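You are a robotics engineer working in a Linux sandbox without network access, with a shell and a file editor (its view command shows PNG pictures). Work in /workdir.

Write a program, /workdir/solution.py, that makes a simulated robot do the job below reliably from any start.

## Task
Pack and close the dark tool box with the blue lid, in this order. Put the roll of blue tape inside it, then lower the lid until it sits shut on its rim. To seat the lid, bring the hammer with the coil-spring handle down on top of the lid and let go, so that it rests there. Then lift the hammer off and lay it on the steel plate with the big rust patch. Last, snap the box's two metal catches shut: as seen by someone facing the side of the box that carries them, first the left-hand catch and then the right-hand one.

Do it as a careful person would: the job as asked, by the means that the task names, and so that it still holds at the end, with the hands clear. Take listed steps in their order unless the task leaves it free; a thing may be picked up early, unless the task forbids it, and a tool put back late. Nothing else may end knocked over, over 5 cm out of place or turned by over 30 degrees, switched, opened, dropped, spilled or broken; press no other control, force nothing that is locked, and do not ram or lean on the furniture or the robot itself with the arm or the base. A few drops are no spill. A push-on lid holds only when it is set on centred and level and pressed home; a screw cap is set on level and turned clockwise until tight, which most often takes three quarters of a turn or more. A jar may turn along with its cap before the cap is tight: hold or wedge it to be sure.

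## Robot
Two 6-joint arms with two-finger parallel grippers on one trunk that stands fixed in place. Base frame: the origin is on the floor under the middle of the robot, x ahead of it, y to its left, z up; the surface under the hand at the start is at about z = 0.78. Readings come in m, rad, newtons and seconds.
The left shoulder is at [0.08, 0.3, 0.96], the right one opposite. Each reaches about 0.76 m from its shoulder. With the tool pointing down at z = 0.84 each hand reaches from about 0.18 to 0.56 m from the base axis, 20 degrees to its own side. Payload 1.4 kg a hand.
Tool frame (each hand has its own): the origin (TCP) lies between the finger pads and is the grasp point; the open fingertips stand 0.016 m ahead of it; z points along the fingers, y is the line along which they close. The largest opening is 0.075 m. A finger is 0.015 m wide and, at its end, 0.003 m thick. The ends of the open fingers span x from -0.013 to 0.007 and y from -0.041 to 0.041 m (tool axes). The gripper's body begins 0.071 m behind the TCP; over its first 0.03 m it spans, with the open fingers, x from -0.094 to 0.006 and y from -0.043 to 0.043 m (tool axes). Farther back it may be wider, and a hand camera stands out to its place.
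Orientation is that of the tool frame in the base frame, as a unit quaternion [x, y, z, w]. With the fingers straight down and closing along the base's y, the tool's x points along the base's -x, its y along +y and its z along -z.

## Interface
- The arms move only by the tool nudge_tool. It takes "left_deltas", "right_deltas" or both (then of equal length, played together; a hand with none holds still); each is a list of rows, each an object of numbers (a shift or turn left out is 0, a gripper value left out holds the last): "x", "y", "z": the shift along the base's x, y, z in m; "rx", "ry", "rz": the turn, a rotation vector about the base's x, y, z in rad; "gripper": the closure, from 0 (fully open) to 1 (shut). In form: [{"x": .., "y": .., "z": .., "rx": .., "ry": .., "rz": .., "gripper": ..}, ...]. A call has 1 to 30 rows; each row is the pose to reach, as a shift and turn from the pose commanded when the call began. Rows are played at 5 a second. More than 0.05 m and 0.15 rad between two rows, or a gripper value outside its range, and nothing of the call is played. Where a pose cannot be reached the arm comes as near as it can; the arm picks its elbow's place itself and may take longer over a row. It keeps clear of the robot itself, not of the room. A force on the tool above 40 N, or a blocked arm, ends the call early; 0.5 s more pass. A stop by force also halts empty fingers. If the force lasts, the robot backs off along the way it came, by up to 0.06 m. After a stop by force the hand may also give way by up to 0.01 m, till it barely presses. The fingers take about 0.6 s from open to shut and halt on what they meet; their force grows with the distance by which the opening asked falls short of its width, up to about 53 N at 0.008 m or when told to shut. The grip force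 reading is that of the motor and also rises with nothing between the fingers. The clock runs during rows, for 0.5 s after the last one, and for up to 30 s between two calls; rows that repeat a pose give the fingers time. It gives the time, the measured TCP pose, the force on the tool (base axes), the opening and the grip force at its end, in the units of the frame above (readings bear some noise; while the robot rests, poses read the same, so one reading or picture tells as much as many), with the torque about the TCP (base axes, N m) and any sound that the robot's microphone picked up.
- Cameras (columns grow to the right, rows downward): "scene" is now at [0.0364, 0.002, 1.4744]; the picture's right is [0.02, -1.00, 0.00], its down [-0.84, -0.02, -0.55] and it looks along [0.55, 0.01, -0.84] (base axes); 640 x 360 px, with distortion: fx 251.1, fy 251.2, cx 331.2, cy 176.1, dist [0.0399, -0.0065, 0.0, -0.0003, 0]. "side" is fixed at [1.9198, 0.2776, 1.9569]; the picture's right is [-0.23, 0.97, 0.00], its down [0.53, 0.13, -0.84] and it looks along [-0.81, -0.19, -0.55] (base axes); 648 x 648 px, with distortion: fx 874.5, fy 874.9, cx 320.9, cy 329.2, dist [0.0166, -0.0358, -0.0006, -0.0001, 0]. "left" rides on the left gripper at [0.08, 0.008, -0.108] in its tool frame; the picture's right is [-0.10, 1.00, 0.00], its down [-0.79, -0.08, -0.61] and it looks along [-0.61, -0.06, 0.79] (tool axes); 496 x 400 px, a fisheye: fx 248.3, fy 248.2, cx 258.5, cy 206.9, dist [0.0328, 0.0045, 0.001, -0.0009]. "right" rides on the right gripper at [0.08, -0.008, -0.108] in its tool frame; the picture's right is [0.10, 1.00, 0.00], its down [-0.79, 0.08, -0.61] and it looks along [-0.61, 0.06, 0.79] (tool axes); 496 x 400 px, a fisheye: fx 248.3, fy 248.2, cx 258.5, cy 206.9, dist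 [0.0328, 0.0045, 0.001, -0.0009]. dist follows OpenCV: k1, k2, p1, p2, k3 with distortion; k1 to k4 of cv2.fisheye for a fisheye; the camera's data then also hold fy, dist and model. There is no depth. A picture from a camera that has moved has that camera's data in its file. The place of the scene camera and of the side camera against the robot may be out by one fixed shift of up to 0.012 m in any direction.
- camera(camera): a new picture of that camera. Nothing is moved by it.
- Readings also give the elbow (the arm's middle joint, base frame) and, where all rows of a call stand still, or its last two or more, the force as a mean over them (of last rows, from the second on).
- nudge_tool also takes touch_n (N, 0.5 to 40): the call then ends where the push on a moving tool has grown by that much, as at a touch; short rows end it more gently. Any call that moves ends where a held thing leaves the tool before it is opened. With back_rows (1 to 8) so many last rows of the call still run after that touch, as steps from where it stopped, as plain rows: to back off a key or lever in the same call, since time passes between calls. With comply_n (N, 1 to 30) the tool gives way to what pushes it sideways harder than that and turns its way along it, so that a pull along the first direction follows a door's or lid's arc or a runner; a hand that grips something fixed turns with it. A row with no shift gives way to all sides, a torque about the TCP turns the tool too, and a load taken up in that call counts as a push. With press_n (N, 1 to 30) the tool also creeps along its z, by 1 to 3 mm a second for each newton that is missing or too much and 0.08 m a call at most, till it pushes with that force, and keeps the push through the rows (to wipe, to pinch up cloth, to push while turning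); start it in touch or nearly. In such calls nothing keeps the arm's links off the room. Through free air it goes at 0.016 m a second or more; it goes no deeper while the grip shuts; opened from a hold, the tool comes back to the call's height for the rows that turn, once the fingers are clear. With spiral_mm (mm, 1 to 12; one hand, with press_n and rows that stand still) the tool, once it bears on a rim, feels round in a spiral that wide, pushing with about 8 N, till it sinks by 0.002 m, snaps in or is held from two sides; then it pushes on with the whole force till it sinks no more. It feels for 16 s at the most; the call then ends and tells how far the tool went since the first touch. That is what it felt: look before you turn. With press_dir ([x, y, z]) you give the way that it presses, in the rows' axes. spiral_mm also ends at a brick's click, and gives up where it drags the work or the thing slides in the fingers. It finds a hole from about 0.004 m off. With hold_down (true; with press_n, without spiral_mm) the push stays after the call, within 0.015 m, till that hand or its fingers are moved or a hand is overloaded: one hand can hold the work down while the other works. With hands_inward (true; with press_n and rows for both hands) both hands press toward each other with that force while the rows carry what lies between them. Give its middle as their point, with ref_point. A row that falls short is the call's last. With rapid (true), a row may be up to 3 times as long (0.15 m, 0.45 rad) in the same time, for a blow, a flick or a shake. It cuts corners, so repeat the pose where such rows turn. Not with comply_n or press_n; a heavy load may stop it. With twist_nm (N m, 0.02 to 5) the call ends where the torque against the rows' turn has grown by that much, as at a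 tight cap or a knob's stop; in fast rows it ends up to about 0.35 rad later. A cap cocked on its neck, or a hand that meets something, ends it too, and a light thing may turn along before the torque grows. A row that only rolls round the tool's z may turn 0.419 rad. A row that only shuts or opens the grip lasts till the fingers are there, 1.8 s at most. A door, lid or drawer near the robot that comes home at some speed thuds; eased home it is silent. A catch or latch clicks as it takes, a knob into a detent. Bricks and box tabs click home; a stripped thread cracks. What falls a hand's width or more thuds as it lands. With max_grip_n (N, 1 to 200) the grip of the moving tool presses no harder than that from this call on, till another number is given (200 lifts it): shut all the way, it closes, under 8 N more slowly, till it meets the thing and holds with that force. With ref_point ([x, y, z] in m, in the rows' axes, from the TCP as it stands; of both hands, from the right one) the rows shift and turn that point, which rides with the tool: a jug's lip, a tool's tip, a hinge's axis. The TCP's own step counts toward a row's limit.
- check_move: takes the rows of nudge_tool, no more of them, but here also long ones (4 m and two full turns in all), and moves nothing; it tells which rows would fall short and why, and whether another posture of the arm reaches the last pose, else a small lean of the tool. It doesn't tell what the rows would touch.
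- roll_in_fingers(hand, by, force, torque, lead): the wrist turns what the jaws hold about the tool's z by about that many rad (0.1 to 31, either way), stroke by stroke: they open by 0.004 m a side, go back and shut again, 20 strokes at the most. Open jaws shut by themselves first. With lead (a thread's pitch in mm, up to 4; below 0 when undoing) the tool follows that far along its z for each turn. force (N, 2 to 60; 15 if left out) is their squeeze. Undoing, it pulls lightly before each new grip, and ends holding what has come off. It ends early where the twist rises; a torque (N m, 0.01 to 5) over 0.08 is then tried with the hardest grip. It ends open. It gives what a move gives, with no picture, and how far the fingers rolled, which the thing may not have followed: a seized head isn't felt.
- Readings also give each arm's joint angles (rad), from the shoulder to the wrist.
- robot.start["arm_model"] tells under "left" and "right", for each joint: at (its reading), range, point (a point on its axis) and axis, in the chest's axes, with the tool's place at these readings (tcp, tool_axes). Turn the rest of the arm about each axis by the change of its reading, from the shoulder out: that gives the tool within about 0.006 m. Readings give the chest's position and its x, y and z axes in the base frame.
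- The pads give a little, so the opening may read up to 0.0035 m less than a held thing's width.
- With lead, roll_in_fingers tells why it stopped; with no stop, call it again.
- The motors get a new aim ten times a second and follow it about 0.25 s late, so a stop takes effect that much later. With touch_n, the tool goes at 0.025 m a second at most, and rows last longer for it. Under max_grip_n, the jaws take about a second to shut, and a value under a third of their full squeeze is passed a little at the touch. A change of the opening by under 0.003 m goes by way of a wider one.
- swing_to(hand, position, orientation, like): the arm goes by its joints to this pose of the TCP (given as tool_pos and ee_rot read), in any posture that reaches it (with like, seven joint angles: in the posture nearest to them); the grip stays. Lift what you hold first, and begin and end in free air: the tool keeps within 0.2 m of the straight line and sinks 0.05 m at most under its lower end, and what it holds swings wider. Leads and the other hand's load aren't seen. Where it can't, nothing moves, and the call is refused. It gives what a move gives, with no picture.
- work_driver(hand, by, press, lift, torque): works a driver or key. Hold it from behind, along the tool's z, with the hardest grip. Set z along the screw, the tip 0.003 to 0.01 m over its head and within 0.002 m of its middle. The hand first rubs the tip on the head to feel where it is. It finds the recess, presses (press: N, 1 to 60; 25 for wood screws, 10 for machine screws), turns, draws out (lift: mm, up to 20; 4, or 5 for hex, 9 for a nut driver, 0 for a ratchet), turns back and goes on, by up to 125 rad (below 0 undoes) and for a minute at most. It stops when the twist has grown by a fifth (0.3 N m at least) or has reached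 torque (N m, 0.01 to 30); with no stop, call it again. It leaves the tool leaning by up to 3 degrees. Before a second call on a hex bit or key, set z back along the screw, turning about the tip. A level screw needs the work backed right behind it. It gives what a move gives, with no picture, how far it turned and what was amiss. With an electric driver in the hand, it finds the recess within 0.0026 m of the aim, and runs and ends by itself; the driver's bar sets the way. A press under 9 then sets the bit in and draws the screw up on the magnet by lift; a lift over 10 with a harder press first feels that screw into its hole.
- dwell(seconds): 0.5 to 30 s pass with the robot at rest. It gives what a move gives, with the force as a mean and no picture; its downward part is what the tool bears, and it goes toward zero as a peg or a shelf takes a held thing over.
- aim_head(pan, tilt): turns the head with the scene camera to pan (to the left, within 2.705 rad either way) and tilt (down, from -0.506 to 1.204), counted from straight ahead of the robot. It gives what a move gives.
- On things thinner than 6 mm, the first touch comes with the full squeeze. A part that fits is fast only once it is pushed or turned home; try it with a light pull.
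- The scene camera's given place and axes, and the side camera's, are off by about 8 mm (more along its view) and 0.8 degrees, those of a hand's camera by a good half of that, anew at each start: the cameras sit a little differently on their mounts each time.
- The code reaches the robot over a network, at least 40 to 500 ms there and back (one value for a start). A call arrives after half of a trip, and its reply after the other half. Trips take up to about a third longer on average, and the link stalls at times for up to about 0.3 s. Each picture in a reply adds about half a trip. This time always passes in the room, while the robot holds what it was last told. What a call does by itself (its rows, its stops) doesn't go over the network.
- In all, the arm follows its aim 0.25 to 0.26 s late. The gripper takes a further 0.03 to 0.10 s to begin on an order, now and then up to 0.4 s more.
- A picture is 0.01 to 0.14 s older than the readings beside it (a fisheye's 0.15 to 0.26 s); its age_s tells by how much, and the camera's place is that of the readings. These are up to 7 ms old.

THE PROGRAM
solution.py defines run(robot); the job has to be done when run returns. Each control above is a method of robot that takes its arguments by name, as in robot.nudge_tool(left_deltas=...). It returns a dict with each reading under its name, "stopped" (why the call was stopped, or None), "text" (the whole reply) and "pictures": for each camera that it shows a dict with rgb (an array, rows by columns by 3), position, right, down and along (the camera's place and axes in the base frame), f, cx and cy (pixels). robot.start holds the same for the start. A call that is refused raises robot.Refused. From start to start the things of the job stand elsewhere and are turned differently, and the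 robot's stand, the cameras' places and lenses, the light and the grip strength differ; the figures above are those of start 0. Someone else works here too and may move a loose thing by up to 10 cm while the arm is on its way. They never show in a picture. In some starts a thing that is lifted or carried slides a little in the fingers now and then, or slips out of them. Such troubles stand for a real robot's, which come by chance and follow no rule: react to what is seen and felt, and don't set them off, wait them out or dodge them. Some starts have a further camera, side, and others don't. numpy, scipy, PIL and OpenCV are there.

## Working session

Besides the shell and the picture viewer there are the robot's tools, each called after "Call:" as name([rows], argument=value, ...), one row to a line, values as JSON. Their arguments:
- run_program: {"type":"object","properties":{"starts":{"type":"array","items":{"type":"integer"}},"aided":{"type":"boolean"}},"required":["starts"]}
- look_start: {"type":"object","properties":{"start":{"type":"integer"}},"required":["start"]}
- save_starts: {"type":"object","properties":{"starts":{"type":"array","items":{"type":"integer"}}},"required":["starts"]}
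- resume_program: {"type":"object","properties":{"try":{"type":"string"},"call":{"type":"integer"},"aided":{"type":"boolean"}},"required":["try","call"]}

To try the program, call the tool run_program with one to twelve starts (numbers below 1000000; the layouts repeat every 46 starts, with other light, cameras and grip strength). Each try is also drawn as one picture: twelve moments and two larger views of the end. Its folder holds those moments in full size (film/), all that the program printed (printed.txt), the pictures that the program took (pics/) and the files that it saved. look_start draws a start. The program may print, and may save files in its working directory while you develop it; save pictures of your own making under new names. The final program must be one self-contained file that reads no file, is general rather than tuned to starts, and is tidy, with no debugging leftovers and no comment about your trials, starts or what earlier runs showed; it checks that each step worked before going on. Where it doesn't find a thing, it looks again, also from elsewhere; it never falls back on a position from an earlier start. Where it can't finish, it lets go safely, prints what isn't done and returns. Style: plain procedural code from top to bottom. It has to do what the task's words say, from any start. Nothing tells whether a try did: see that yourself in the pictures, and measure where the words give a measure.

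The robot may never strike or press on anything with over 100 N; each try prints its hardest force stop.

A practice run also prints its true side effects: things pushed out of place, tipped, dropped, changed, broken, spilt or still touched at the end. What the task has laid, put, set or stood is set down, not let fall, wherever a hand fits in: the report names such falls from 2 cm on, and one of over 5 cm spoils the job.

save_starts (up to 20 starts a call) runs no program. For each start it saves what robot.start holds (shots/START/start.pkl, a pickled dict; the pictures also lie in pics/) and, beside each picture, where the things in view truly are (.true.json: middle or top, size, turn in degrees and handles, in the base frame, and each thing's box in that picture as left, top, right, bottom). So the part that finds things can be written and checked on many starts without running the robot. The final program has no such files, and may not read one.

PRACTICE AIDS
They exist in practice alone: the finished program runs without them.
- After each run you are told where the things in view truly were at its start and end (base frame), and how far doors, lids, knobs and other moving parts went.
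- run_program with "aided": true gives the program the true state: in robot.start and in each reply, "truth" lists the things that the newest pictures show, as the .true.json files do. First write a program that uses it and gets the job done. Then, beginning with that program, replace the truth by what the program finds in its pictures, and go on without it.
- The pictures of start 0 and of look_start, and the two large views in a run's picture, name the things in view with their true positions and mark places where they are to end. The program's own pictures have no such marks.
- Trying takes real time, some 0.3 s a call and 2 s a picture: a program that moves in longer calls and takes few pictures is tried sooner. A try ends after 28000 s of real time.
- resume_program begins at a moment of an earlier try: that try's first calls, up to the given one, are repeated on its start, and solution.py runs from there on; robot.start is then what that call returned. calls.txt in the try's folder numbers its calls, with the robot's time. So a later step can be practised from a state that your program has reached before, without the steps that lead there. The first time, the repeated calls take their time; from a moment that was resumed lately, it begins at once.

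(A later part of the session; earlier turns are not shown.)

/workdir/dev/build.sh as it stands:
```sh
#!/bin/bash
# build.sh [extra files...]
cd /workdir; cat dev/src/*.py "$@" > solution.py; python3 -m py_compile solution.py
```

Call:
run_program(starts=[407402,210414,802206,183180,803193,21203,629906,308854,363642,484118])

```text
start 407402: the program ran to its end; ended at 482 s after 186 calls; force stops 0; side effects: none; picture: runs/023_start407402/film.png
truly, at the start (base frame, m): masking tape middle [0.256, 0.143, 0.792], turned -124.0 degrees; tool box middle [0.572, -0.07, 0.841], turned 180.0 degrees; tool box lid middle [0.572, -0.245, 0.998], turned to 105.0 degrees (shut 0.0, open 105.0); chipping hammer middle [0.493, 0.255, 0.794], turned 4.0 degrees; rusty base plate middle [0.376, -0.282, 0.784], turned 178.0 degrees; left tool box catch middle [0.684, 0.06, 0.879], turned to 90.0 degrees (shut 0.0, open 90.0); right tool box catch middle [0.46, 0.06, 0.879], turned to 90.0 degrees (shut 0.0, open 90.0); tube offcut middle [0.46, -0.57, 0.792], turned 110.0 degrees; fine grinding disc middle [0.448, 0.47, 0.789], turned 120.0 degrees; tube offcut middle [0.545, -0.55, 0.792], turned -170.0 degrees; small bolt middle [0.364, 0.55, 0.784], turned 90.0 degrees; tube offcut middle [0.5, -0.635, 0.792], turned 150.0 degrees; small bolt middle [0.324, 0.55, 0.784], turned 90.0 degrees; wire brush middle [0.6, 0.5, 0.8], turned 90.0 degrees; fibre sanding disc middle [0.468, 0.631, 0.782], turned 120.0 degrees; fibre sanding disc middle [0.459, 0.641, 0.784], turned 160.0 degrees
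truly, at the end (base frame, m): masking tape middle [0.563, -0.051, 0.796], turned 152.0 degrees; tool box middle [0.573, -0.07, 0.841], turned -180.0 degrees; tool box lid middle [0.573, -0.068, 0.947], turned to -0.0 degrees (shut 0.0, open 105.0); chipping hammer middle [0.405, -0.285, 0.801], turned 166.0 degrees; rusty base plate middle [0.376, -0.282, 0.784], turned 178.0 degrees; left tool box catch middle [0.685, 0.045, 0.901], turned to 0.0 degrees (shut 0.0, open 90.0); right tool box catch middle [0.461, 0.044, 0.901], turned to 0.0 degrees (shut 0.0, open 90.0); socket switch middle [0.224, 0.695, 0.834], turned to 10.0 degrees (shut -10.0, open 10.0); small bolt middle [0.324, 0.55, 0.784], turned 90.0 degrees; small bolt middle [0.364, 0.55, 0.784], turned 90.0 degrees; grinder plug middle [0.225, 0.78, 0.842], turned 90.0 degrees; fine grinding disc middle [0.448, 0.47, 0.789], turned 120.0 degrees; vice jaw middle [0.148, -0.81, 0.85], slid to -0.0 (shut 0.0, open 0.08); tube offcut middle [0.46, -0.57, 0.792], turned 110.0 degrees; fibre sanding disc middle [0.459, 0.641, 0.784], turned 160.0 degrees; fibre sanding disc middle [0.468, 0.631, 0.782], turned 120.0 degrees
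truly, parts that move: tool box lid turns from 0 (shut) to 105 (open) degrees: 105 at the start, -0 to 105 on the way, -0 at the end; left tool box catch turns from 0 (shut) to 90 (open) degrees: 90 at the start, -0 to 90 on the way, 0 at the end; right tool box catch turns from 0 (shut) to 90 (open) degrees: 90 at the start, -0 to 90 on the way, 0 at the end; socket switch turns from -10 (shut) to 10 (open) degrees: 10 at the start, 10 to 10 on the way, 10 at the end; vice jaw slides from 0 (shut) to 80 (open) mm: -0 at the start, -0 to -0 on the way, -0 at the end; vice screw bar turns from 0 (shut) to 200 (open) degrees: -0 at the start, -0 to -0 on the way, -0 at the end; spindle lock button slides from 0 (shut) to 4 (open) mm: -0 at the start, -0 to -0 on the way, -0 at the end; grinder switch slides from 0 (shut) to 10 (open) mm: -0 at the start, -0 to -0 on the way, -0 at the end
Done: find the tool box
Trouble, trying to put the tape in the box: the tape isn't where it was
Done: put the tape in the box
Done: shut the lid
Done: rest the hammer on the lid
Done: lay the hammer on the plate
Done: get at the catches
Done: snap the left catch
Done: snap the right catch
Done: draw the hands clear

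start 210414: the program ran to its end; ended at 383 s after 152 calls; force stops 0; side effects: none; picture: runs/023_start210414/film.png
truly, at the start (base frame, m): masking tape middle [0.313, 0.059, 0.792], turned 90.0 degrees; tool box middle [0.52, -0.111, 0.841], turned 180.0 degrees; tool box lid middle [0.52, -0.286, 0.998], turned to 105.0 degrees (shut 0.0, open 105.0); chipping hammer middle [0.394, 0.251, 0.794], turned -6.0 degrees; rusty base plate middle [0.373, -0.543, 0.784], turned -56.0 degrees; left tool box catch middle [0.632, 0.019, 0.879], turned to 90.0 degrees (shut 0.0, open 90.0); right tool box catch middle [0.408, 0.019, 0.879], turned to 90.0 degrees (shut 0.0, open 90.0); fine grinding disc middle [0.498, 0.47, 0.789], turned 120.0 degrees; tube offcut middle [0.51, -0.57, 0.792], turned 110.0 degrees; small bolt middle [0.414, 0.55, 0.784], turned 90.0 degrees; small bolt middle [0.374, 0.55, 0.784], turned 90.0 degrees; tube offcut middle [0.595, -0.55, 0.792], turned -170.0 degrees; tube offcut middle [0.55, -0.635, 0.792], turned 150.0 degrees; wire brush middle [0.65, 0.5, 0.8], turned 90.0 degrees; fibre sanding disc middle [0.518, 0.631, 0.782], turned 120.0 degrees; fibre sanding disc middle [0.509, 0.641, 0.784], turned 160.0 degrees
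truly, at the end (base frame, m): masking tape middle [0.478, -0.127, 0.796], turned 11.0 degrees; tool box middle [0.52, -0.114, 0.841], turned -179.0 degrees; tool box lid middle [0.52, -0.112, 0.947], turned to -0.0 degrees (shut 0.0, open 105.0); chipping hammer middle [0.386, -0.574, 0.8], turned 122.0 degrees; rusty base plate middle [0.373, -0.543, 0.784], turned -56.0 degrees; left tool box catch middle [0.631, 0.001, 0.901], turned to 0.0 degrees (shut 0.0, open 90.0); right tool box catch middle [0.407, -0.001, 0.901], turned to 0.0 degrees (shut 0.0, open 90.0); socket switch middle [0.274, 0.695, 0.834], turned to 10.0 degrees (shut -10.0, open 10.0); small bolt middle [0.374, 0.55, 0.784], turned 90.0 degrees; small bolt middle [0.414, 0.55, 0.784], turned 90.0 degrees; vice jaw middle [0.198, -0.81, 0.85], slid to -0.0 (shut 0.0, open 0.08); fine grinding disc middle [0.498, 0.47, 0.789], turned 120.0 degrees; vice screw bar middle [0.123, -0.81, 0.826], turned to -0.0 degrees (shut 0.0, open 200.0); tube offcut middle [0.51, -0.57, 0.792], turned 110.0 degrees; fibre sanding disc middle [0.509, 0.641, 0.784], turned 160.0 degrees; fibre sanding disc middle [0.518, 0.631, 0.782], turned 120.0 degrees
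truly, parts that move: tool box lid turns from 0 (shut) to 105 (open) degrees: 105 at the start, -0 to 105 on the way, -0 at the end; left tool box catch turns from 0 (shut) to 90 (open) degrees: 90 at the start, -0 to 90 on the way, 0 at the end; right tool box catch turns from 0 (shut) to 90 (open) degrees: 90 at the start, -0 to 90 on the way, 0 at the end; socket switch turns from -10 (shut) to 10 (open) degrees: 10 at the start, 10 to 10 on the way, 10 at the end; vice jaw slides from 0 (shut) to 80 (open) mm: -0 at the start, -0 to -0 on the way, -0 at the end; vice screw bar turns from 0 (shut) to 200 (open) degrees: -0 at the start, -0 to -0 on the way, -0 at the end
Done: find the tool box
Done: put the tape in the box
Done: shut the lid
Done: rest the hammer on the lid
Done: lay the hammer on the plate
Done: get at the catches
Done: snap the left catch
Done: snap the right catch
Done: draw the hands clear

start 802206: the program ran to its end; ended at 446 s after 172 calls; force stops 0; side effects: none; picture: runs/023_start802206/film.png
truly, at the start (base frame, m): masking tape middle [0.382, 0.182, 0.792], turned 146.0 degrees; tool box middle [0.564, -0.07, 0.841], turned 180.0 degrees; tool box lid middle [0.564, -0.245, 0.998], turned to 105.0 degrees (shut 0.0, open 105.0); chipping hammer middle [0.581, 0.2, 0.794], turned 80.0 degrees; rusty base plate middle [0.396, -0.319, 0.784], turned -179.0 degrees; left tool box catch middle [0.676, 0.06, 0.879], turned to 90.0 degrees (shut 0.0, open 90.0); right tool box catch middle [0.452, 0.06, 0.879], turned to 90.0 degrees (shut 0.0, open 90.0); small bolt middle [0.474, 0.55, 0.784], turned 90.0 degrees; fine grinding disc middle [0.598, 0.47, 0.789], turned 120.0 degrees; small bolt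 middle [0.514, 0.55, 0.784], turned 90.0 degrees; tube offcut middle [0.61, -0.57, 0.792], turned 110.0 degrees; tube offcut middle [0.695, -0.55, 0.792], turned -170.0 degrees; tube offcut middle [0.65, -0.635, 0.792], turned 150.0 degrees; fibre sanding disc middle [0.618, 0.631, 0.782], turned 120.0 degrees; vice jaw middle [0.298, -0.81, 0.85], slid to -0.0 (shut 0.0, open 0.08); fibre sanding disc middle [0.609, 0.641, 0.784], turned 160.0 degrees
truly, at the end (base frame, m): masking tape middle [0.558, -0.084, 0.796], turned 89.0 degrees; tool box middle [0.564, -0.071, 0.841], turned -180.0 degrees; tool box lid middle [0.564, -0.069, 0.947], turned to -0.0 degrees (shut 0.0, open 105.0); chipping hammer middle [0.418, -0.321, 0.8], turned 176.0 degrees; rusty base plate middle [0.396, -0.319, 0.784], turned -179.0 degrees; left tool box catch middle [0.676, 0.043, 0.901], turned to 0.0 degrees (shut 0.0, open 90.0); right tool box catch middle [0.452, 0.043, 0.901], turned to 0.1 degrees (shut 0.0, open 90.0); socket switch middle [0.374, 0.695, 0.834], turned to 10.0 degrees (shut -10.0, open 10.0); vice jaw middle [0.298, -0.81, 0.85], slid to -0.0 (shut 0.0, open 0.08); vice screw bar middle [0.223, -0.81, 0.826], turned to -0.0 degrees (shut 0.0, open 200.0); small bolt middle [0.474, 0.55, 0.784], turned 90.0 degrees; small bolt middle [0.514, 0.55, 0.784], turned 90.0 degrees; fine grinding disc middle [0.598, 0.47, 0.789], turned 120.0 degrees
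truly, parts that move: tool box lid turns from 0 (shut) to 105 (open) degrees: 105 at the start, -0 to 105 on the way, -0 at the end; left tool box catch turns from 0 (shut) to 90 (open) degrees: 90 at the start, 0 to 90 on the way, 0 at the end; right tool box catch turns from 0 (shut) to 90 (open) degrees: 90 at the start, 0.1 to 90 on the way, 0.1 at the end; vice jaw slides from 0 (shut) to 80 (open) mm: -0 at the start, -0 to -0 on the way, -0 at the end; vice screw bar turns from 0 (shut) to 200 (open) degrees: -0 at the start, -0 to -0 on the way, -0 at the end; socket switch turns from -10 (shut) to 10 (open) degrees: 10 at the start, 10 to 10 on the way, 10 at the end; spindle lock button slides from 0 (shut) to 4 (open) mm: -0 at the start, -0 to -0 on the way, -0 at the end
Done: find the tool box
Done: put the tape in the box
Done: shut the lid
Done: rest the hammer on the lid
Done: lay the hammer on the plate
Done: get at the catches
Done: snap the left catch
Done: snap the right catch
Done: draw the hands clear

start 183180: the program ran to its end; ended at 352 s after 146 calls; force stops 0; side effects: none; picture: runs/023_start183180/film.png
truly, at the start (base frame, m): masking tape middle [0.401, 0.227, 0.792], turned -155.0 degrees; tool box middle [0.574, -0.02, 0.841], turned 180.0 degrees; tool box lid middle [0.574, -0.195, 0.998], turned to 105.0 degrees (shut 0.0, open 105.0); chipping hammer middle [0.617, 0.25, 0.794], turned -98.0 degrees; rusty base plate middle [0.494, -0.305, 0.784], turned 168.0 degrees; left tool box catch middle [0.686, 0.11, 0.879], turned to 90.0 degrees (shut 0.0, open 90.0); right tool box catch middle [0.462, 0.11, 0.879], turned to 90.0 degrees (shut 0.0, open 90.0); fine grinding disc middle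 [0.498, 0.52, 0.789], turned 120.0 degrees; tube offcut middle [0.51, -0.52, 0.792], turned 110.0 degrees; tube offcut middle [0.595, -0.5, 0.792], turned -170.0 degrees; small bolt middle [0.414, 0.6, 0.784], turned 90.0 degrees; small bolt middle [0.374, 0.6, 0.784], turned 90.0 degrees; tube offcut middle [0.55, -0.585, 0.792], turned 150.0 degrees; wire brush middle [0.65, 0.55, 0.8], turned 90.0 degrees; fibre sanding disc middle [0.518, 0.681, 0.782], turned 120.0 degrees; fibre sanding disc middle [0.509, 0.691, 0.784], turned 160.0 degrees
truly, at the end (base frame, m): masking tape middle [0.567, -0.027, 0.796], turned -105.0 degrees; tool box middle [0.575, -0.018, 0.841], turned -180.0 degrees; tool box lid middle [0.575, -0.016, 0.947], turned to -0.0 degrees (shut 0.0, open 105.0); chipping hammer middle [0.524, -0.314, 0.8], turned 168.0 degrees; rusty base plate middle [0.494, -0.305, 0.784], turned 168.0 degrees; left tool box catch middle [0.687, 0.096, 0.901], turned to 0.0 degrees (shut 0.0, open 90.0); right tool box catch middle [0.463, 0.096, 0.901], turned to 0.1 degrees (shut 0.0, open 90.0); small bolt middle [0.374, 0.6, 0.784], turned 90.0 degrees; socket switch middle [0.274, 0.745, 0.834], turned to 10.0 degrees (shut -10.0, open 10.0); vice jaw middle [0.198, -0.76, 0.85], slid to -0.0 (shut 0.0, open 0.08); small bolt middle [0.414, 0.6, 0.784], turned 90.0 degrees; vice screw bar middle [0.123, -0.76, 0.826], turned to -0.0 degrees (shut 0.0, open 200.0); fine grinding disc middle [0.498, 0.52, 0.789], turned 120.0 degrees; grinder plug middle [0.275, 0.83, 0.842], turned 90.0 degrees; tube offcut middle [0.51, -0.52, 0.792], turned 110.0 degrees; tube offcut middle [0.55, -0.585, 0.792], turned 150.0 degrees
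truly, parts that move: tool box lid turns from 0 (shut) to 105 (open) degrees: 105 at the start, -0 to 105 on the way, -0 at the end; left tool box catch turns from 0 (shut) to 90 (open) degrees: 90 at the start, -0 to 90 on the way, 0 at the end; right tool box catch turns from 0 (shut) to 90 (open) degrees: 90 at the start, 0.1 to 90 on the way, 0.1 at the end; socket switch turns from -10 (shut) to 10 (open) degrees: 10 at the start, 10 to 10 on the way, 10 at the end; vice jaw slides from 0 (shut) to 80 (open) mm: -0 at the start, -0 to -0 on the way, -0 at the end; spindle lock button slides from 0 (shut) to 4 (open) mm: -0 at the start, -0 to -0 on the way, -0 at the end; vice screw bar turns from 0 (shut) to 200 (open) degrees: -0 at the start, -0 to -0 on the way, -0 at the end; grinder switch slides from 0 (shut) to 10 (open) mm: -0 at the start, -0 to -0 on the way, -0 at the end
Done: find the tool box
Done: put the tape in the box
Done: shut the lid
Done: rest the hammer on the lid
Done: lay the hammer on the plate
Done: get at the catches
Done: snap the left catch
Done: snap the right catch
Done: draw the hands clear

start 803193: the program ran to its end; ended at 449 s after 187 calls; force stops 0; side effects: none; picture: runs/023_start803193/film.png
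truly, at the start (base frame, m): masking tape middle [0.298, -0.028, 0.792], turned -97.0 degrees; tool box middle [0.62, -0.102, 0.841], turned -166.0 degrees; tool box lid middle [0.663, -0.271, 0.998], turned to 105.0 degrees (shut 0.0, open 105.0); chipping hammer middle [0.492, 0.199, 0.794], turned -174.0 degrees; rusty base plate middle [0.341, -0.553, 0.784], turned 40.0 degrees; left tool box catch middle [0.697, 0.051, 0.879], turned to 90.0 degrees (shut 0.0, open 90.0); right tool box catch middle [0.48, -0.004, 0.879], turned to 90.0 degrees (shut 0.0, open 90.0); fine grinding disc middle [0.498, 0.47, 0.789], turned 120.0 degrees; small bolt middle [0.414, 0.55, 0.784], turned 90.0 degrees; small bolt middle [0.374, 0.55, 0.784], turned 90.0 degrees; tube offcut middle [0.51, -0.57, 0.792], turned 110.0 degrees; wire brush middle [0.65, 0.5, 0.8], turned 90.0 degrees; fibre sanding disc middle [0.518, 0.631, 0.782], turned 120.0 degrees; fibre sanding disc middle [0.509, 0.641, 0.784], turned 160.0 degrees; tube offcut middle [0.595, -0.55, 0.792], turned -170.0 degrees; flat file middle [0.73, 0.508, 0.789], turned 90.0 degrees
truly, at the end (base frame, m): masking tape middle [0.589, -0.132, 0.796], turned -135.0 degrees; tool box middle [0.615, -0.108, 0.841], turned -166.0 degrees; tool box lid middle [0.615, -0.106, 0.947], turned to -0.0 degrees (shut 0.0, open 105.0); chipping hammer middle [0.35, -0.542, 0.8], turned -144.0 degrees; rusty base plate middle [0.341, -0.553, 0.784], turned 40.0 degrees; left tool box catch middle [0.696, 0.03, 0.901], turned to 0.0 degrees (shut 0.0, open 90.0); right tool box catch middle [0.479, -0.025, 0.901], turned to 0.0 degrees (shut 0.0, open 90.0); socket switch middle [0.274, 0.695, 0.834], turned to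 10.0 degrees (shut -10.0, open 10.0); small bolt middle [0.374, 0.55, 0.784], turned 90.0 degrees; small bolt middle [0.414, 0.55, 0.784], turned 90.0 degrees; vice jaw middle [0.198, -0.81, 0.85], slid to -0.0 (shut 0.0, open 0.08); fine grinding disc middle [0.498, 0.47, 0.789], turned 120.0 degrees; vice screw bar middle [0.123, -0.81, 0.826], turned to -0.0 degrees (shut 0.0, open 200.0); tube offcut middle [0.51, -0.57, 0.792], turned 110.0 degrees; fibre sanding disc middle [0.509, 0.641, 0.784], turned 160.0 degrees; fibre sanding disc middle [0.518, 0.631, 0.782], turned 120.0 degrees
truly, parts that move: tool box lid turns from 0 (shut) to 105 (open) degrees: 105 at the start, -0 to 105 on the way, -0 at the end; left tool box catch turns from 0 (shut) to 90 (open) degrees: 90 at the start, -0 to 90 on the way, 0 at the end; right tool box catch turns from 0 (shut) to 90 (open) degrees: 90 at the start, -0 to 90 on the way, 0 at the end; socket switch turns from -10 (shut) to 10 (open) degrees: 10 at the start, 10 to 10 on the way, 10 at the end; vice jaw slides from 0 (shut) to 80 (open) mm: -0 at the start, -0 to -0 on the way, -0 at the end; vice screw bar turns from 0 (shut) to 200 (open) degrees: -0 at the start, -0 to -0 on the way, -0 at the end; spindle lock button slides from 0 (shut) to 4 (open) mm: -0 at the start, -0 to -0 on the way, -0 at the end
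Done: find the tool box
Done: put the tape in the box
Done: shut the lid
Done: rest the hammer on the lid
Trouble, trying to lay the hammer on the plate: the fingers missed the hammer
Trouble, trying to lay the hammer on the plate: the fingers missed the hammer
Done: lay the hammer on the plate
Done: get at the catches
Done: snap the left catch
Done: snap the right catch
Done: draw the hands clear

start 21203: the program ran to its end; ended at 555 s after 233 calls; force stops 0; side effects: none; picture: runs/023_start21203/film.png
truly, at the start (base frame, m): masking tape middle [0.358, 0.05, 0.792], turned -156.0 degrees; tool box middle [0.668, -0.12, 0.841], turned 180.0 degrees; tool box lid middle [0.668, -0.295, 0.998], turned to 105.0 degrees (shut 0.0, open 105.0); chipping hammer middle [0.617, 0.154, 0.794], turned -94.0 degrees; rusty base plate middle [0.507, -0.477, 0.784], turned 68.0 degrees; left tool box catch middle [0.78, 0.01, 0.879], turned to 90.0 degrees (shut 0.0, open 90.0); right tool box catch middle [0.556, 0.01, 0.879], turned to 90.0 degrees (shut 0.0, open 90.0); fine grinding disc middle [0.548, 0.42, 0.789], turned 120.0 degrees; small bolt middle [0.424, 0.5, 0.784], turned 90.0 degrees; small bolt middle [0.464, 0.5, 0.784], turned 90.0 degrees; fibre sanding disc middle [0.568, 0.581, 0.782], turned 120.0 degrees; fibre sanding disc middle [0.559, 0.591, 0.784], turned 160.0 degrees; wire brush middle [0.7, 0.45, 0.8], turned 90.0 degrees; fibre sanding disc middle [0.588, 0.634, 0.781], turned 90.0 degrees; tube offcut middle [0.56, -0.62, 0.792], turned 110.0 degrees; flat file middle [0.78, 0.458, 0.789], turned 90.0 degrees
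truly, at the end (base frame, m): masking tape middle [0.652, -0.135, 0.796], turned 161.0 degrees; tool box middle [0.666, -0.123, 0.841], turned -172.0 degrees; tool box lid middle [0.665, -0.121, 0.947], turned to -0.0 degrees (shut 0.0, open 105.0); chipping hammer middle [0.498, -0.498, 0.801], turned 79.0 degrees; rusty base plate middle [0.507, -0.477, 0.784], turned 68.0 degrees; left tool box catch middle [0.76, 0.006, 0.901], turned to 0.0 degrees (shut 0.0, open 90.0); right tool box catch middle [0.538, -0.026, 0.901], turned to 0.0 degrees (shut 0.0, open 90.0); socket switch middle [0.324, 0.645, 0.834], turned to 10.0 degrees (shut -10.0, open 10.0); grinder plug middle [0.325, 0.73, 0.842], turned 90.0 degrees; small bolt middle [0.424, 0.5, 0.784], turned 90.0 degrees; small bolt middle [0.464, 0.5, 0.784], turned 90.0 degrees; vice jaw middle [0.248, -0.86, 0.85], slid to -0.0 (shut 0.0, open 0.08); fine grinding disc middle [0.548, 0.42, 0.789], turned 120.0 degrees; vice screw bar middle [0.173, -0.86, 0.826], turned to -0.0 degrees (shut 0.0, open 200.0); fibre sanding disc middle [0.559, 0.591, 0.784], turned 160.0 degrees; fibre sanding disc middle [0.568, 0.581, 0.782], turned 120.0 degrees
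truly, parts that move: tool box lid turns from 0 (shut) to 105 (open) degrees: 105 at the start, -0 to 105 on the way, -0 at the end; left tool box catch turns from 0 (shut) to 90 (open) degrees: 90 at the start, -0 to 90 on the way, 0 at the end; right tool box catch turns from 0 (shut) to 90 (open) degrees: 90 at the start, -0 to 90 on the way, 0 at the end; vice jaw slides from 0 (shut) to 80 (open) mm: -0 at the start, -0 to -0 on the way, -0 at the end; vice screw bar turns from 0 (shut) to 200 (open) degrees: -0 at the start, -0 to -0 on the way, -0 at the end; socket switch turns from -10 (shut) to 10 (open) degrees: 10 at the start, 10 to 10 on the way, 10 at the end; spindle lock button slides from 0 (shut) to 4 (open) mm: -0 at the start, -0 to -0 on the way, -0 at the end; grinder switch slides from 0 (shut) to 10 (open) mm: -0 at the start, -0 to -0 on the way, -0 at the end
Done: find the tool box
Done: put the tape in the box
Done: shut the lid
Done: rest the hammer on the lid
Done: lay the hammer on the plate
Done: get at the catches
Trouble, trying to snap the left catch: the left hand was stopped: stopped in row 4 (left hand): the arm was blocked (hand on something outside); the commanded pose is now the measured one
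Done: snap the left catch
Done: snap the right catch
Done: draw the hands clear

start 629906: the program ran to its end; ended at 354 s after 148 calls; force stops 0; side effects: none; picture: runs/023_start629906/film.png
truly, at the start (base frame, m): masking tape middle [0.336, 0.162, 0.792], turned -14.0 degrees; tool box middle [0.552, -0.053, 0.841], turned -171.0 degrees; tool box lid middle [0.58, -0.225, 0.998], turned to 105.0 degrees (shut 0.0, open 105.0); chipping hammer middle [0.443, 0.37, 0.794], turned 1.0 degrees; rusty base plate middle [0.347, -0.299, 0.784], turned 40.0 degrees; left tool box catch middle [0.642, 0.093, 0.879], turned to 90.0 degrees (shut 0.0, open 90.0); right tool box catch middle [0.421, 0.057, 0.879], turned to 90.0 degrees (shut 0.0, open 90.0); tube offcut middle [0.51, -0.47, 0.792], turned 110.0 degrees; tube offcut middle [0.55, -0.535, 0.792], turned 150.0 degrees; tube offcut middle [0.595, -0.45, 0.792], turned -170.0 degrees; fine grinding disc middle [0.498, 0.57, 0.789], turned 120.0 degrees; offcut tin middle [0.55, -0.67, 0.835], turned 90.0 degrees; vice jaw middle [0.198, -0.71, 0.85], slid to -0.0 (shut 0.0, open 0.08); small bolt middle [0.414, 0.65, 0.784], turned 90.0 degrees; small bolt middle [0.374, 0.65, 0.784], turned 90.0 degrees; vice screw bar middle [0.123, -0.71, 0.826], turned to -0.0 degrees (shut 0.0, open 200.0)
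truly, at the end (base frame, m): masking tape middle [0.555, -0.072, 0.796], turned -71.0 degrees; tool box middle [0.552, -0.053, 0.841], turned -171.0 degrees; tool box lid middle [0.552, -0.051, 0.947], turned to -0.0 degrees (shut 0.0, open 105.0); chipping hammer middle [0.37, -0.292, 0.801], turned -154.0 degrees; rusty base plate middle [0.347, -0.299, 0.784], turned 40.0 degrees; left tool box catch middle [0.644, 0.078, 0.901], turned to 0.0 degrees (shut 0.0, open 90.0); right tool box catch middle [0.423, 0.041, 0.901], turned to 0.0 degrees (shut 0.0, open 90.0); vice jaw middle [0.198, -0.71, 0.85], slid to -0.0 (shut 0.0, open 0.08); vice screw bar middle [0.123, -0.71, 0.826], turned to -0.0 degrees (shut 0.0, open 200.0); small bolt middle [0.374, 0.65, 0.784], turned 90.0 degrees; small bolt middle [0.414, 0.65, 0.784], turned 90.0 degrees; fine grinding disc middle [0.498, 0.57, 0.789], turned 120.0 degrees; tube offcut middle [0.51, -0.47, 0.792], turned 110.0 degrees; tube offcut middle [0.55, -0.535, 0.792], turned 150.0 degrees; offcut tin middle [0.55, -0.67, 0.835], turned 90.0 degrees; fibre sanding disc middle [0.509, 0.741, 0.784], turned 160.0 degrees
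truly, parts that move: tool box lid turns from 0 (shut) to 105 (open) degrees: 105 at the start, -0 to 105 on the way, -0 at the end; left tool box catch turns from 0 (shut) to 90 (open) degrees: 90 at the start, -0 to 90 on the way, 0 at the end; right tool box catch turns from 0 (shut) to 90 (open) degrees: 90 at the start, -0 to 90 on the way, 0 at the end; vice jaw slides from 0 (shut) to 80 (open) mm: -0 at the start, -0 to -0 on the way, -0 at the end; vice screw bar turns from 0 (shut) to 200 (open) degrees: -0 at the start, -0 to -0 on the way, -0 at the end; socket switch turns from -10 (shut) to 10 (open) degrees: 10 at the start, 10 to 10 on the way, 10 at the end; spindle lock button slides from 0 (shut) to 4 (open) mm: -0 at the start, -0 to -0 on the way, -0 at the end; grinder switch slides from 0 (shut) to 10 (open) mm: -0 at the start, -0 to -0 on the way, -0 at the end
Done: find the tool box
Done: put the tape in the box
Done: shut the lid
Done: rest the hammer on the lid
Done: lay the hammer on the plate
Done: get at the catches
Done: snap the left catch
Done: snap the right catch
Done: draw the hands clear

start 308854: the program ran to its end; ended at 389 s after 151 calls; force stops 0; side effects: none; picture: runs/023_start308854/film.png
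truly, at the start (base frame, m): masking tape middle [0.313, 0.059, 0.792], turned 90.0 degrees; tool box middle [0.52, -0.111, 0.841], turned 180.0 degrees; tool box lid middle [0.52, -0.286, 0.998], turned to 105.0 degrees (shut 0.0, open 105.0); chipping hammer middle [0.394, 0.251, 0.794], turned -6.0 degrees; rusty base plate middle [0.373, -0.543, 0.784], turned -56.0 degrees; left tool box catch middle [0.632, 0.019, 0.879], turned to 90.0 degrees (shut 0.0, open 90.0); right tool box catch middle [0.408, 0.019, 0.879], turned to 90.0 degrees (shut 0.0, open 90.0); fine grinding disc middle [0.498, 0.47, 0.789], turned 120.0 degrees; tube offcut middle [0.51, -0.57, 0.792], turned 110.0 degrees; small bolt middle [0.414, 0.55, 0.784], turned 90.0 degrees; small bolt middle [0.374, 0.55, 0.784], turned 90.0 degrees; tube offcut middle [0.595, -0.55, 0.792], turned -170.0 degrees; tube offcut middle [0.55, -0.635, 0.792], turned 150.0 degrees; wire brush middle [0.65, 0.5, 0.8], turned 90.0 degrees; fibre sanding disc middle [0.518, 0.631, 0.782], turned 120.0 degrees; fibre sanding disc middle [0.509, 0.641, 0.784], turned 160.0 degrees
truly, at the end (base frame, m): masking tape middle [0.463, -0.13, 0.796], turned 15.0 degrees; tool box middle [0.519, -0.113, 0.841], turned 180.0 degrees; tool box lid middle [0.519, -0.111, 0.947], turned to -0.0 degrees (shut 0.0, open 105.0); chipping hammer middle [0.384, -0.565, 0.8], turned 117.0 degrees; rusty base plate middle [0.373, -0.543, 0.784], turned -56.0 degrees; left tool box catch middle [0.632, 0.001, 0.901], turned to 0.0 degrees (shut 0.0, open 90.0); right tool box catch middle [0.408, 0.002, 0.901], turned to 0.0 degrees (shut 0.0, open 90.0); socket switch middle [0.274, 0.695, 0.834], turned to 10.0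 degrees (shut -10.0, open 10.0); small bolt middle [0.374, 0.55, 0.784], turned 90.0 degrees; small bolt middle [0.414, 0.55, 0.784], turned 90.0 degrees; vice jaw middle [0.198, -0.81, 0.85], slid to -0.0 (shut 0.0, open 0.08); fine grinding disc middle [0.498, 0.47, 0.789], turned 120.0 degrees; vice screw bar middle [0.123, -0.81, 0.826], turned to -0.0 degrees (shut 0.0, open 200.0); tube offcut middle [0.51, -0.57, 0.792], turned 110.0 degrees; fibre sanding disc middle [0.509, 0.641, 0.784], turned 160.0 degrees; fibre sanding disc middle [0.518, 0.631, 0.782], turned 120.0 degrees
truly, parts that move: tool box lid turns from 0 (shut) to 105 (open) degrees: 105 at the start, -0 to 105 on the way, -0 at the end; left tool box catch turns from 0 (shut) to 90 (open) degrees: 90 at the start, -0 to 90 on the way, 0 at the end; right tool box catch turns from 0 (shut) to 90 (open) degrees: 90 at the start, -0 to 90 on the way, 0 at the end; socket switch turns from -10 (shut) to 10 (open) degrees: 10 at the start, 10 to 10 on the way, 10 at the end; vice jaw slides from 0 (shut) to 80 (open) mm: -0 at the start, -0 to -0 on the way, -0 at the end; vice screw bar turns from 0 (shut) to 200 (open) degrees: -0 at the start, -0 to -0 on the way, -0 at the end; spindle lock button slides from 0 (shut) to 4 (open) mm: -0 at the start, -0 to -0 on the way, -0 at the end; grinder switch slides from 0 (shut) to 10 (open) mm: -0 at the start, -0 to -0 on the way, -0 at the end
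Done: find the tool box
Done: put the tape in the box
Done: shut the lid
Done: rest the hammer on the lid
Done: lay the hammer on the plate
Done: get at the catches
Done: snap the left catch
Done: snap the right catch
Done: draw the hands clear

start 363642: the program ran to its end; ended at 425 s after 174 calls; force stops 0; side effects: none; picture: runs/023_start363642/film.png
truly, at the start (base frame, m): masking tape middle [0.382, 0.182, 0.792], turned 146.0 degrees; tool box middle [0.564, -0.07, 0.841], turned 180.0 degrees; tool box lid middle [0.564, -0.245, 0.998], turned to 105.0 degrees (shut 0.0, open 105.0); chipping hammer middle [0.581, 0.2, 0.794], turned 80.0 degrees; rusty base plate middle [0.396, -0.319, 0.784], turned -179.0 degrees; left tool box catch middle [0.676, 0.06, 0.879], turned to 90.0 degrees (shut 0.0, open 90.0); right tool box catch middle [0.452, 0.06, 0.879], turned to 90.0 degrees (shut 0.0, open 90.0); small bolt middle [0.474, 0.55, 0.784], turned 90.0 degrees; fine grinding disc middle [0.598, 0.47, 0.789], turned 120.0 degrees; small bolt middle [0.514, 0.55, 0.784], turned 90.0 degrees; tube offcut middle [0.695, -0.55, 0.792], turned -170.0 degrees; socket switch middle [0.374, 0.695, 0.834], turned to 10.0 degrees (shut -10.0, open 10.0); fibre sanding disc middle [0.618, 0.631, 0.782], turned 120.0 degrees; vice jaw middle [0.298, -0.81, 0.85], slid to -0.0 (shut 0.0, open 0.08); fibre sanding disc middle [0.609, 0.641, 0.784], turned 160.0 degrees; wire brush middle [0.75, 0.5, 0.8], turned 90.0 degrees
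truly, at the end (base frame, m): masking tape middle [0.558, -0.088, 0.796], turned 76.0 degrees; tool box middle [0.565, -0.07, 0.841], turned -180.0 degrees; tool box lid middle [0.565, -0.068, 0.947], turned to -0.0 degrees (shut 0.0, open 105.0); chipping hammer middle [0.437, -0.328, 0.801], turned -180.0 degrees; rusty base plate middle [0.396, -0.319, 0.784], turned -179.0 degrees; left tool box catch middle [0.677, 0.044, 0.901], turned to 0.0 degrees (shut 0.0, open 90.0); right tool box catch middle [0.453, 0.044, 0.901], turned to 0.0 degrees (shut 0.0, open 90.0); socket switch middle [0.374, 0.695, 0.834], turned to 10.0 degrees (shut -10.0, open 10.0); vice jaw middle [0.298, -0.81, 0.85], slid to -0.0 (shut 0.0, open 0.08); vice screw bar middle [0.223, -0.81, 0.826], turned to -0.0 degrees (shut 0.0, open 200.0); grinder plug middle [0.375, 0.78, 0.842], turned 90.0 degrees; small bolt middle [0.474, 0.55, 0.784], turned 90.0 degrees; small bolt middle [0.514, 0.55, 0.784], turned 90.0 degrees; fine grinding disc middle [0.598, 0.47, 0.789], turned 120.0 degrees
truly, parts that move: tool box lid turns from 0 (shut) to 105 (open) degrees: 105 at the start, -0 to 105 on the way, -0 at the end; left tool box catch turns from 0 (shut) to 90 (open) degrees: 90 at the start, -0 to 90 on the way, 0 at the end; right tool box catch turns from 0 (shut) to 90 (open) degrees: 90 at the start, -0 to 90 on the way, 0 at the end; socket switch turns from -10 (shut) to 10 (open) degrees: 10 at the start, 10 to 10 on the way, 10 at the end; vice jaw slides from 0 (shut) to 80 (open) mm: -0 at the start, -0 to -0 on the way, -0 at the end; vice screw bar turns from 0 (shut) to 200 (open) degrees: -0 at the start, -0 to -0 on the way, -0 at the end; spindle lock button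 slides from 0 (shut) to 4 (open) mm: -0 at the start, -0 to -0 on the way, -0 at the end
Done: find the tool box
Done: put the tape in the box
Done: shut the lid
Done: rest the hammer on the lid
Done: lay the hammer on the plate
Done: get at the catches
Done: snap the left catch
Done: snap the right catch
Done: draw the hands clear

start 484118: the program ran to its end; ended at 398 s after 152 calls; force stops 0; side effects: none; picture: runs/023_start484118/film.png
truly, at the start (base frame, m): masking tape middle [0.313, 0.109, 0.792], turned 90.0 degrees; tool box middle [0.52, -0.061, 0.841], turned 180.0 degrees; tool box lid middle [0.52, -0.236, 0.998], turned to 105.0 degrees (shut 0.0, open 105.0); chipping hammer middle [0.47, 0.235, 0.794], turned -180.0 degrees; rusty base plate middle [0.428, -0.294, 0.784], turned 116.0 degrees; left tool box catch middle [0.632, 0.069, 0.879], turned to 90.0 degrees (shut 0.0, open 90.0); right tool box catch middle [0.408, 0.069, 0.879], turned to 90.0 degrees (shut 0.0, open 90.0); fine grinding disc middle [0.498, 0.42, 0.789], turned 120.0 degrees; small bolt middle [0.414, 0.5, 0.784], turned 90.0 degrees; small bolt middle [0.374, 0.5, 0.784], turned 90.0 degrees; tube offcut middle [0.51, -0.62, 0.792], turned 110.0 degrees; wire brush middle [0.65, 0.45, 0.8], turned 90.0 degrees; fibre sanding disc middle [0.518, 0.581, 0.782], turned 120.0 degrees; fibre sanding disc middle [0.509, 0.591, 0.784], turned 160.0 degrees; tube offcut middle [0.55, -0.685, 0.792], turned 150.0 degrees; flat file middle [0.73, 0.458, 0.789], turned 90.0 degrees
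truly, at the end (base frame, m): masking tape middle [0.501, -0.084, 0.796], turned 21.0 degrees; tool box middle [0.52, -0.062, 0.841], turned -180.0 degrees; tool box lid middle [0.52, -0.06, 0.947], turned to -0.0 degrees (shut 0.0, open 105.0); chipping hammer middle [0.46, -0.301, 0.8], turned 171.0 degrees; rusty base plate middle [0.428, -0.294, 0.784], turned 116.0 degrees; left tool box catch middle [0.632, 0.052, 0.901], turned to 0.0 degrees (shut 0.0, open 90.0); right tool box catch middle [0.408, 0.052, 0.901], turned to 0.0 degrees (shut 0.0, open 90.0); socket switch middle [0.274, 0.645, 0.834], turned to 10.0 degrees (shut -10.0, open 10.0); grinder plug middle [0.275, 0.73, 0.842], turned 90.0 degrees; small bolt middle [0.374, 0.5, 0.784], turned 90.0 degrees; small bolt middle [0.414, 0.5, 0.784], turned 90.0 degrees; vice jaw middle [0.198, -0.86, 0.85], slid to -0.0 (shut 0.0, open 0.08); fine grinding disc middle [0.498, 0.42, 0.789], turned 120.0 degrees; fibre sanding disc middle [0.509, 0.591, 0.784], turned 160.0 degrees; fibre sanding disc middle [0.518, 0.581, 0.782], turned 120.0 degrees; tube offcut middle [0.51, -0.62, 0.792], turned 110.0 degrees
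truly, parts that move: tool box lid turns from 0 (shut) to 105 (open) degrees: 105 at the start, -0 to 105 on the way, -0 at the end; left tool box catch turns from 0 (shut) to 90 (open) degrees: 90 at the start, -0 to 90 on the way, 0 at the end; right tool box catch turns from 0 (shut) to 90 (open) degrees: 90 at the start, -0 to 90 on the way, 0 at the end; socket switch turns from -10 (shut) to 10 (open) degrees: 10 at the start, 10 to 10 on the way, 10 at the end; vice jaw slides from 0 (shut) to 80 (open) mm: -0 at the start, -0 to -0 on the way, -0 at the end; vice screw bar turns from 0 (shut) to 200 (open) degrees: -0 at the start, -0 to -0 on the way, -0 at the end; spindle lock button slides from 0 (shut) to 4 (open) mm: -0 at the start, -0 to -0 on the way, -0 at the end; grinder switch slides from 0 (shut) to 10 (open) mm: -0 at the start, -0 to -0 on the way, -0 at the end
Done: find the tool box
Done: put the tape in the box
Done: shut the lid
Done: rest the hammer on the lid
Done: lay the hammer on the plate
Done: get at the catches
Done: snap the left catch
Done: snap the right catch
Done: draw the hands clear
```

```bash
cd /workdir/runs && cat 023_start21203/printed.txt; ls 023_start21203 023_start21203/pics | tr '\n' ' '; echo; grep -n camera 023_start21203/calls.txt | tail -14 | tr '\n' ';'; echo; sed -n '185,202p' 023_start21203/calls.txt | tr '\n' ';'; echo; ls 023_start803193/pics | grep png | tr '\n' ' '
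```

```text
Done: find the tool box
Done: put the tape in the box
Done: shut the lid
Done: rest the hammer on the lid
Done: lay the hammer on the plate
Done: get at the catches
Trouble, trying to snap the left catch: the left hand was stopped: stopped in row 4 (left hand): the arm was blocked (hand on something outside); the commanded pose is now the measured one
Done: snap the left catch
Done: snap the right catch
Done: draw the hands clear
023_start21203: calls.txt film film.png pics printed.txt solution.py  023_start21203/pics: 000_left.json 000_left.png 000_right.json 000_right.png 000_scene.json 000_scene.png 000_side.json 000_side.png 001_scene.json 001_scene.png 005_scene.json 005_scene.png 008_left.json 008_left.png 011_scene.json 011_scene.png 012_scene.json 012_scene.png 016_right.json 016_right.png 018_right.json 018_right.png 031_right.json 031_right.png 042_right.json 042_right.png 043_right.json 043_right.png 046_scene.json 046_scene.png 050_right.json 050_right.png 067_scene.json 067_scene.png 068_scene.json 068_scene.png 069_scene.json 069_scene.png 072_scene.json 072_scene.png 076_left.json 076_left.png 078_left.json 078_left.png 090_left.json 090_left.png 101_scene.json 101_scene.png 102_scene.json 102_scene.png 106_right.json 106_right.png 108_right.json 108_right.png 120_right.json 120_right.png 130_scene.json 130_scene.png 131_scene.json 131_scene.png 132_scene.json 132_scene.png 133_scene.json 133_scene.png 134_scene.json 134_scene.png 137_right.json 137_right.png 139_right.json 139_right.png 151_right.json 151_right.png 161_scene.json 161_scene.png 162_scene.json 162_scene.png 163_scene.json 163_scene.png 164_scene.json 164_scene.png 167_right.json 167_right.png 182_scene.json 182_scene.png 185_left.json 185_left.png 201_scene.json 201_scene.png 202_scene.json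 202_scene.png 205_left.json 205_left.png 223_scene.json 223_scene.png 226_left.json 226_left.png 244_scene.json 244_scene.png 247_left.json 247_left.png 
135:135 361.0 s camera;136:136 362.2 s camera;137:137 371.7 s camera;138:138 373.6 s camera;141:141 383.7 s camera;155:155 408.2 s camera;158:158 419.6 s camera;173:173 446.3 s camera;174:174 447.6 s camera;177:177 456.1 s camera;194:194 486.7 s camera;197:197 495.5 s camera;214:214 519.0 s camera;217:217 528.4 s camera;
185 469.6 s nudge_tool;186 471.0 s nudge_tool;187 472.4 s nudge_tool;188 473.8 s nudge_tool;189 475.2 s nudge_tool;190 476.6 s nudge_tool;191 478.6 s nudge_tool;192 480.4 s nudge_tool;193 486.6 s nudge_tool;194 486.7 s camera;195 489.1 s nudge_tool;196 495.4 s nudge_tool;197 495.5 s camera;198 497.9 s nudge_tool;199 499.3 s nudge_tool;200 500.7 s nudge_tool;201 502.1 s nudge_tool;202 503.5 s nudge_tool;
000_left.png 000_right.png 000_scene.png 000_side.png 001_scene.png 005_scene.png 008_left.png 010_scene.png 011_scene.png 015_right.png 017_right.png 030_right.png 040_right.png 041_right.png 044_scene.png 048_right.png 064_scene.png 065_scene.png 066_scene.png 071_right.png 073_right.png 085_right.png 098_scene.png 099_scene.png 100_scene.png 101_scene.png 102_scene.png 105_right.png 108_right.png 120_scene.png 121_scene.png 122_scene.png 125_right.png 127_right.png 141_scene.png 142_scene.png 143_scene.png 146_right.png 148_right.png 160_right.png 170_scene.png 171_scene.png 172_scene.png 173_scene.png 174_scene.png 177_left.png 195_scene.png 198_left.png 
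```

View /workdir/runs/023_start21203/film.png

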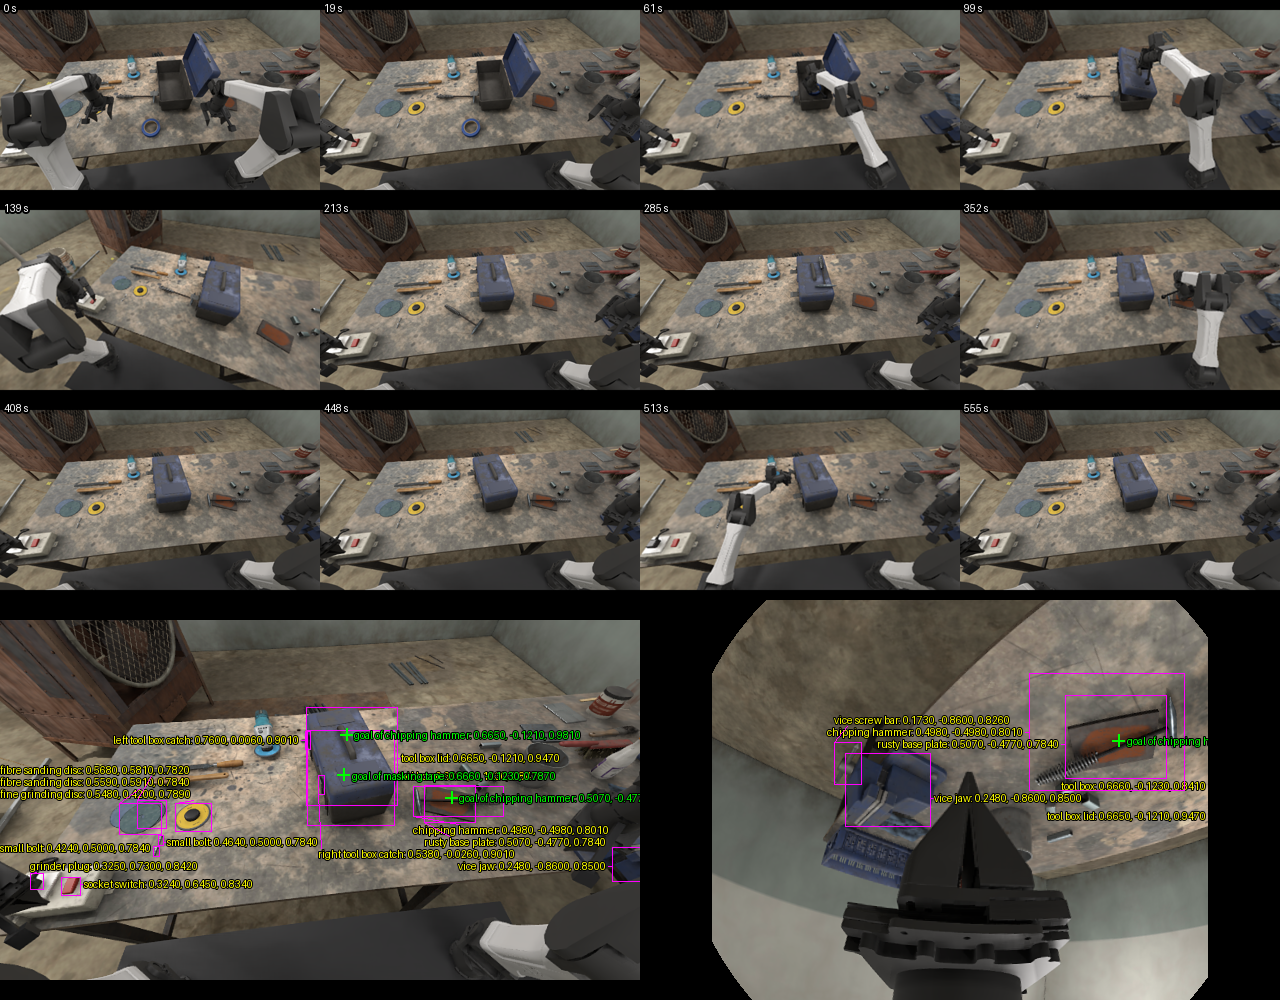

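```bash
cd /workdir && dev/build.sh dev/devwrap.py
```

```text
(no output)
```

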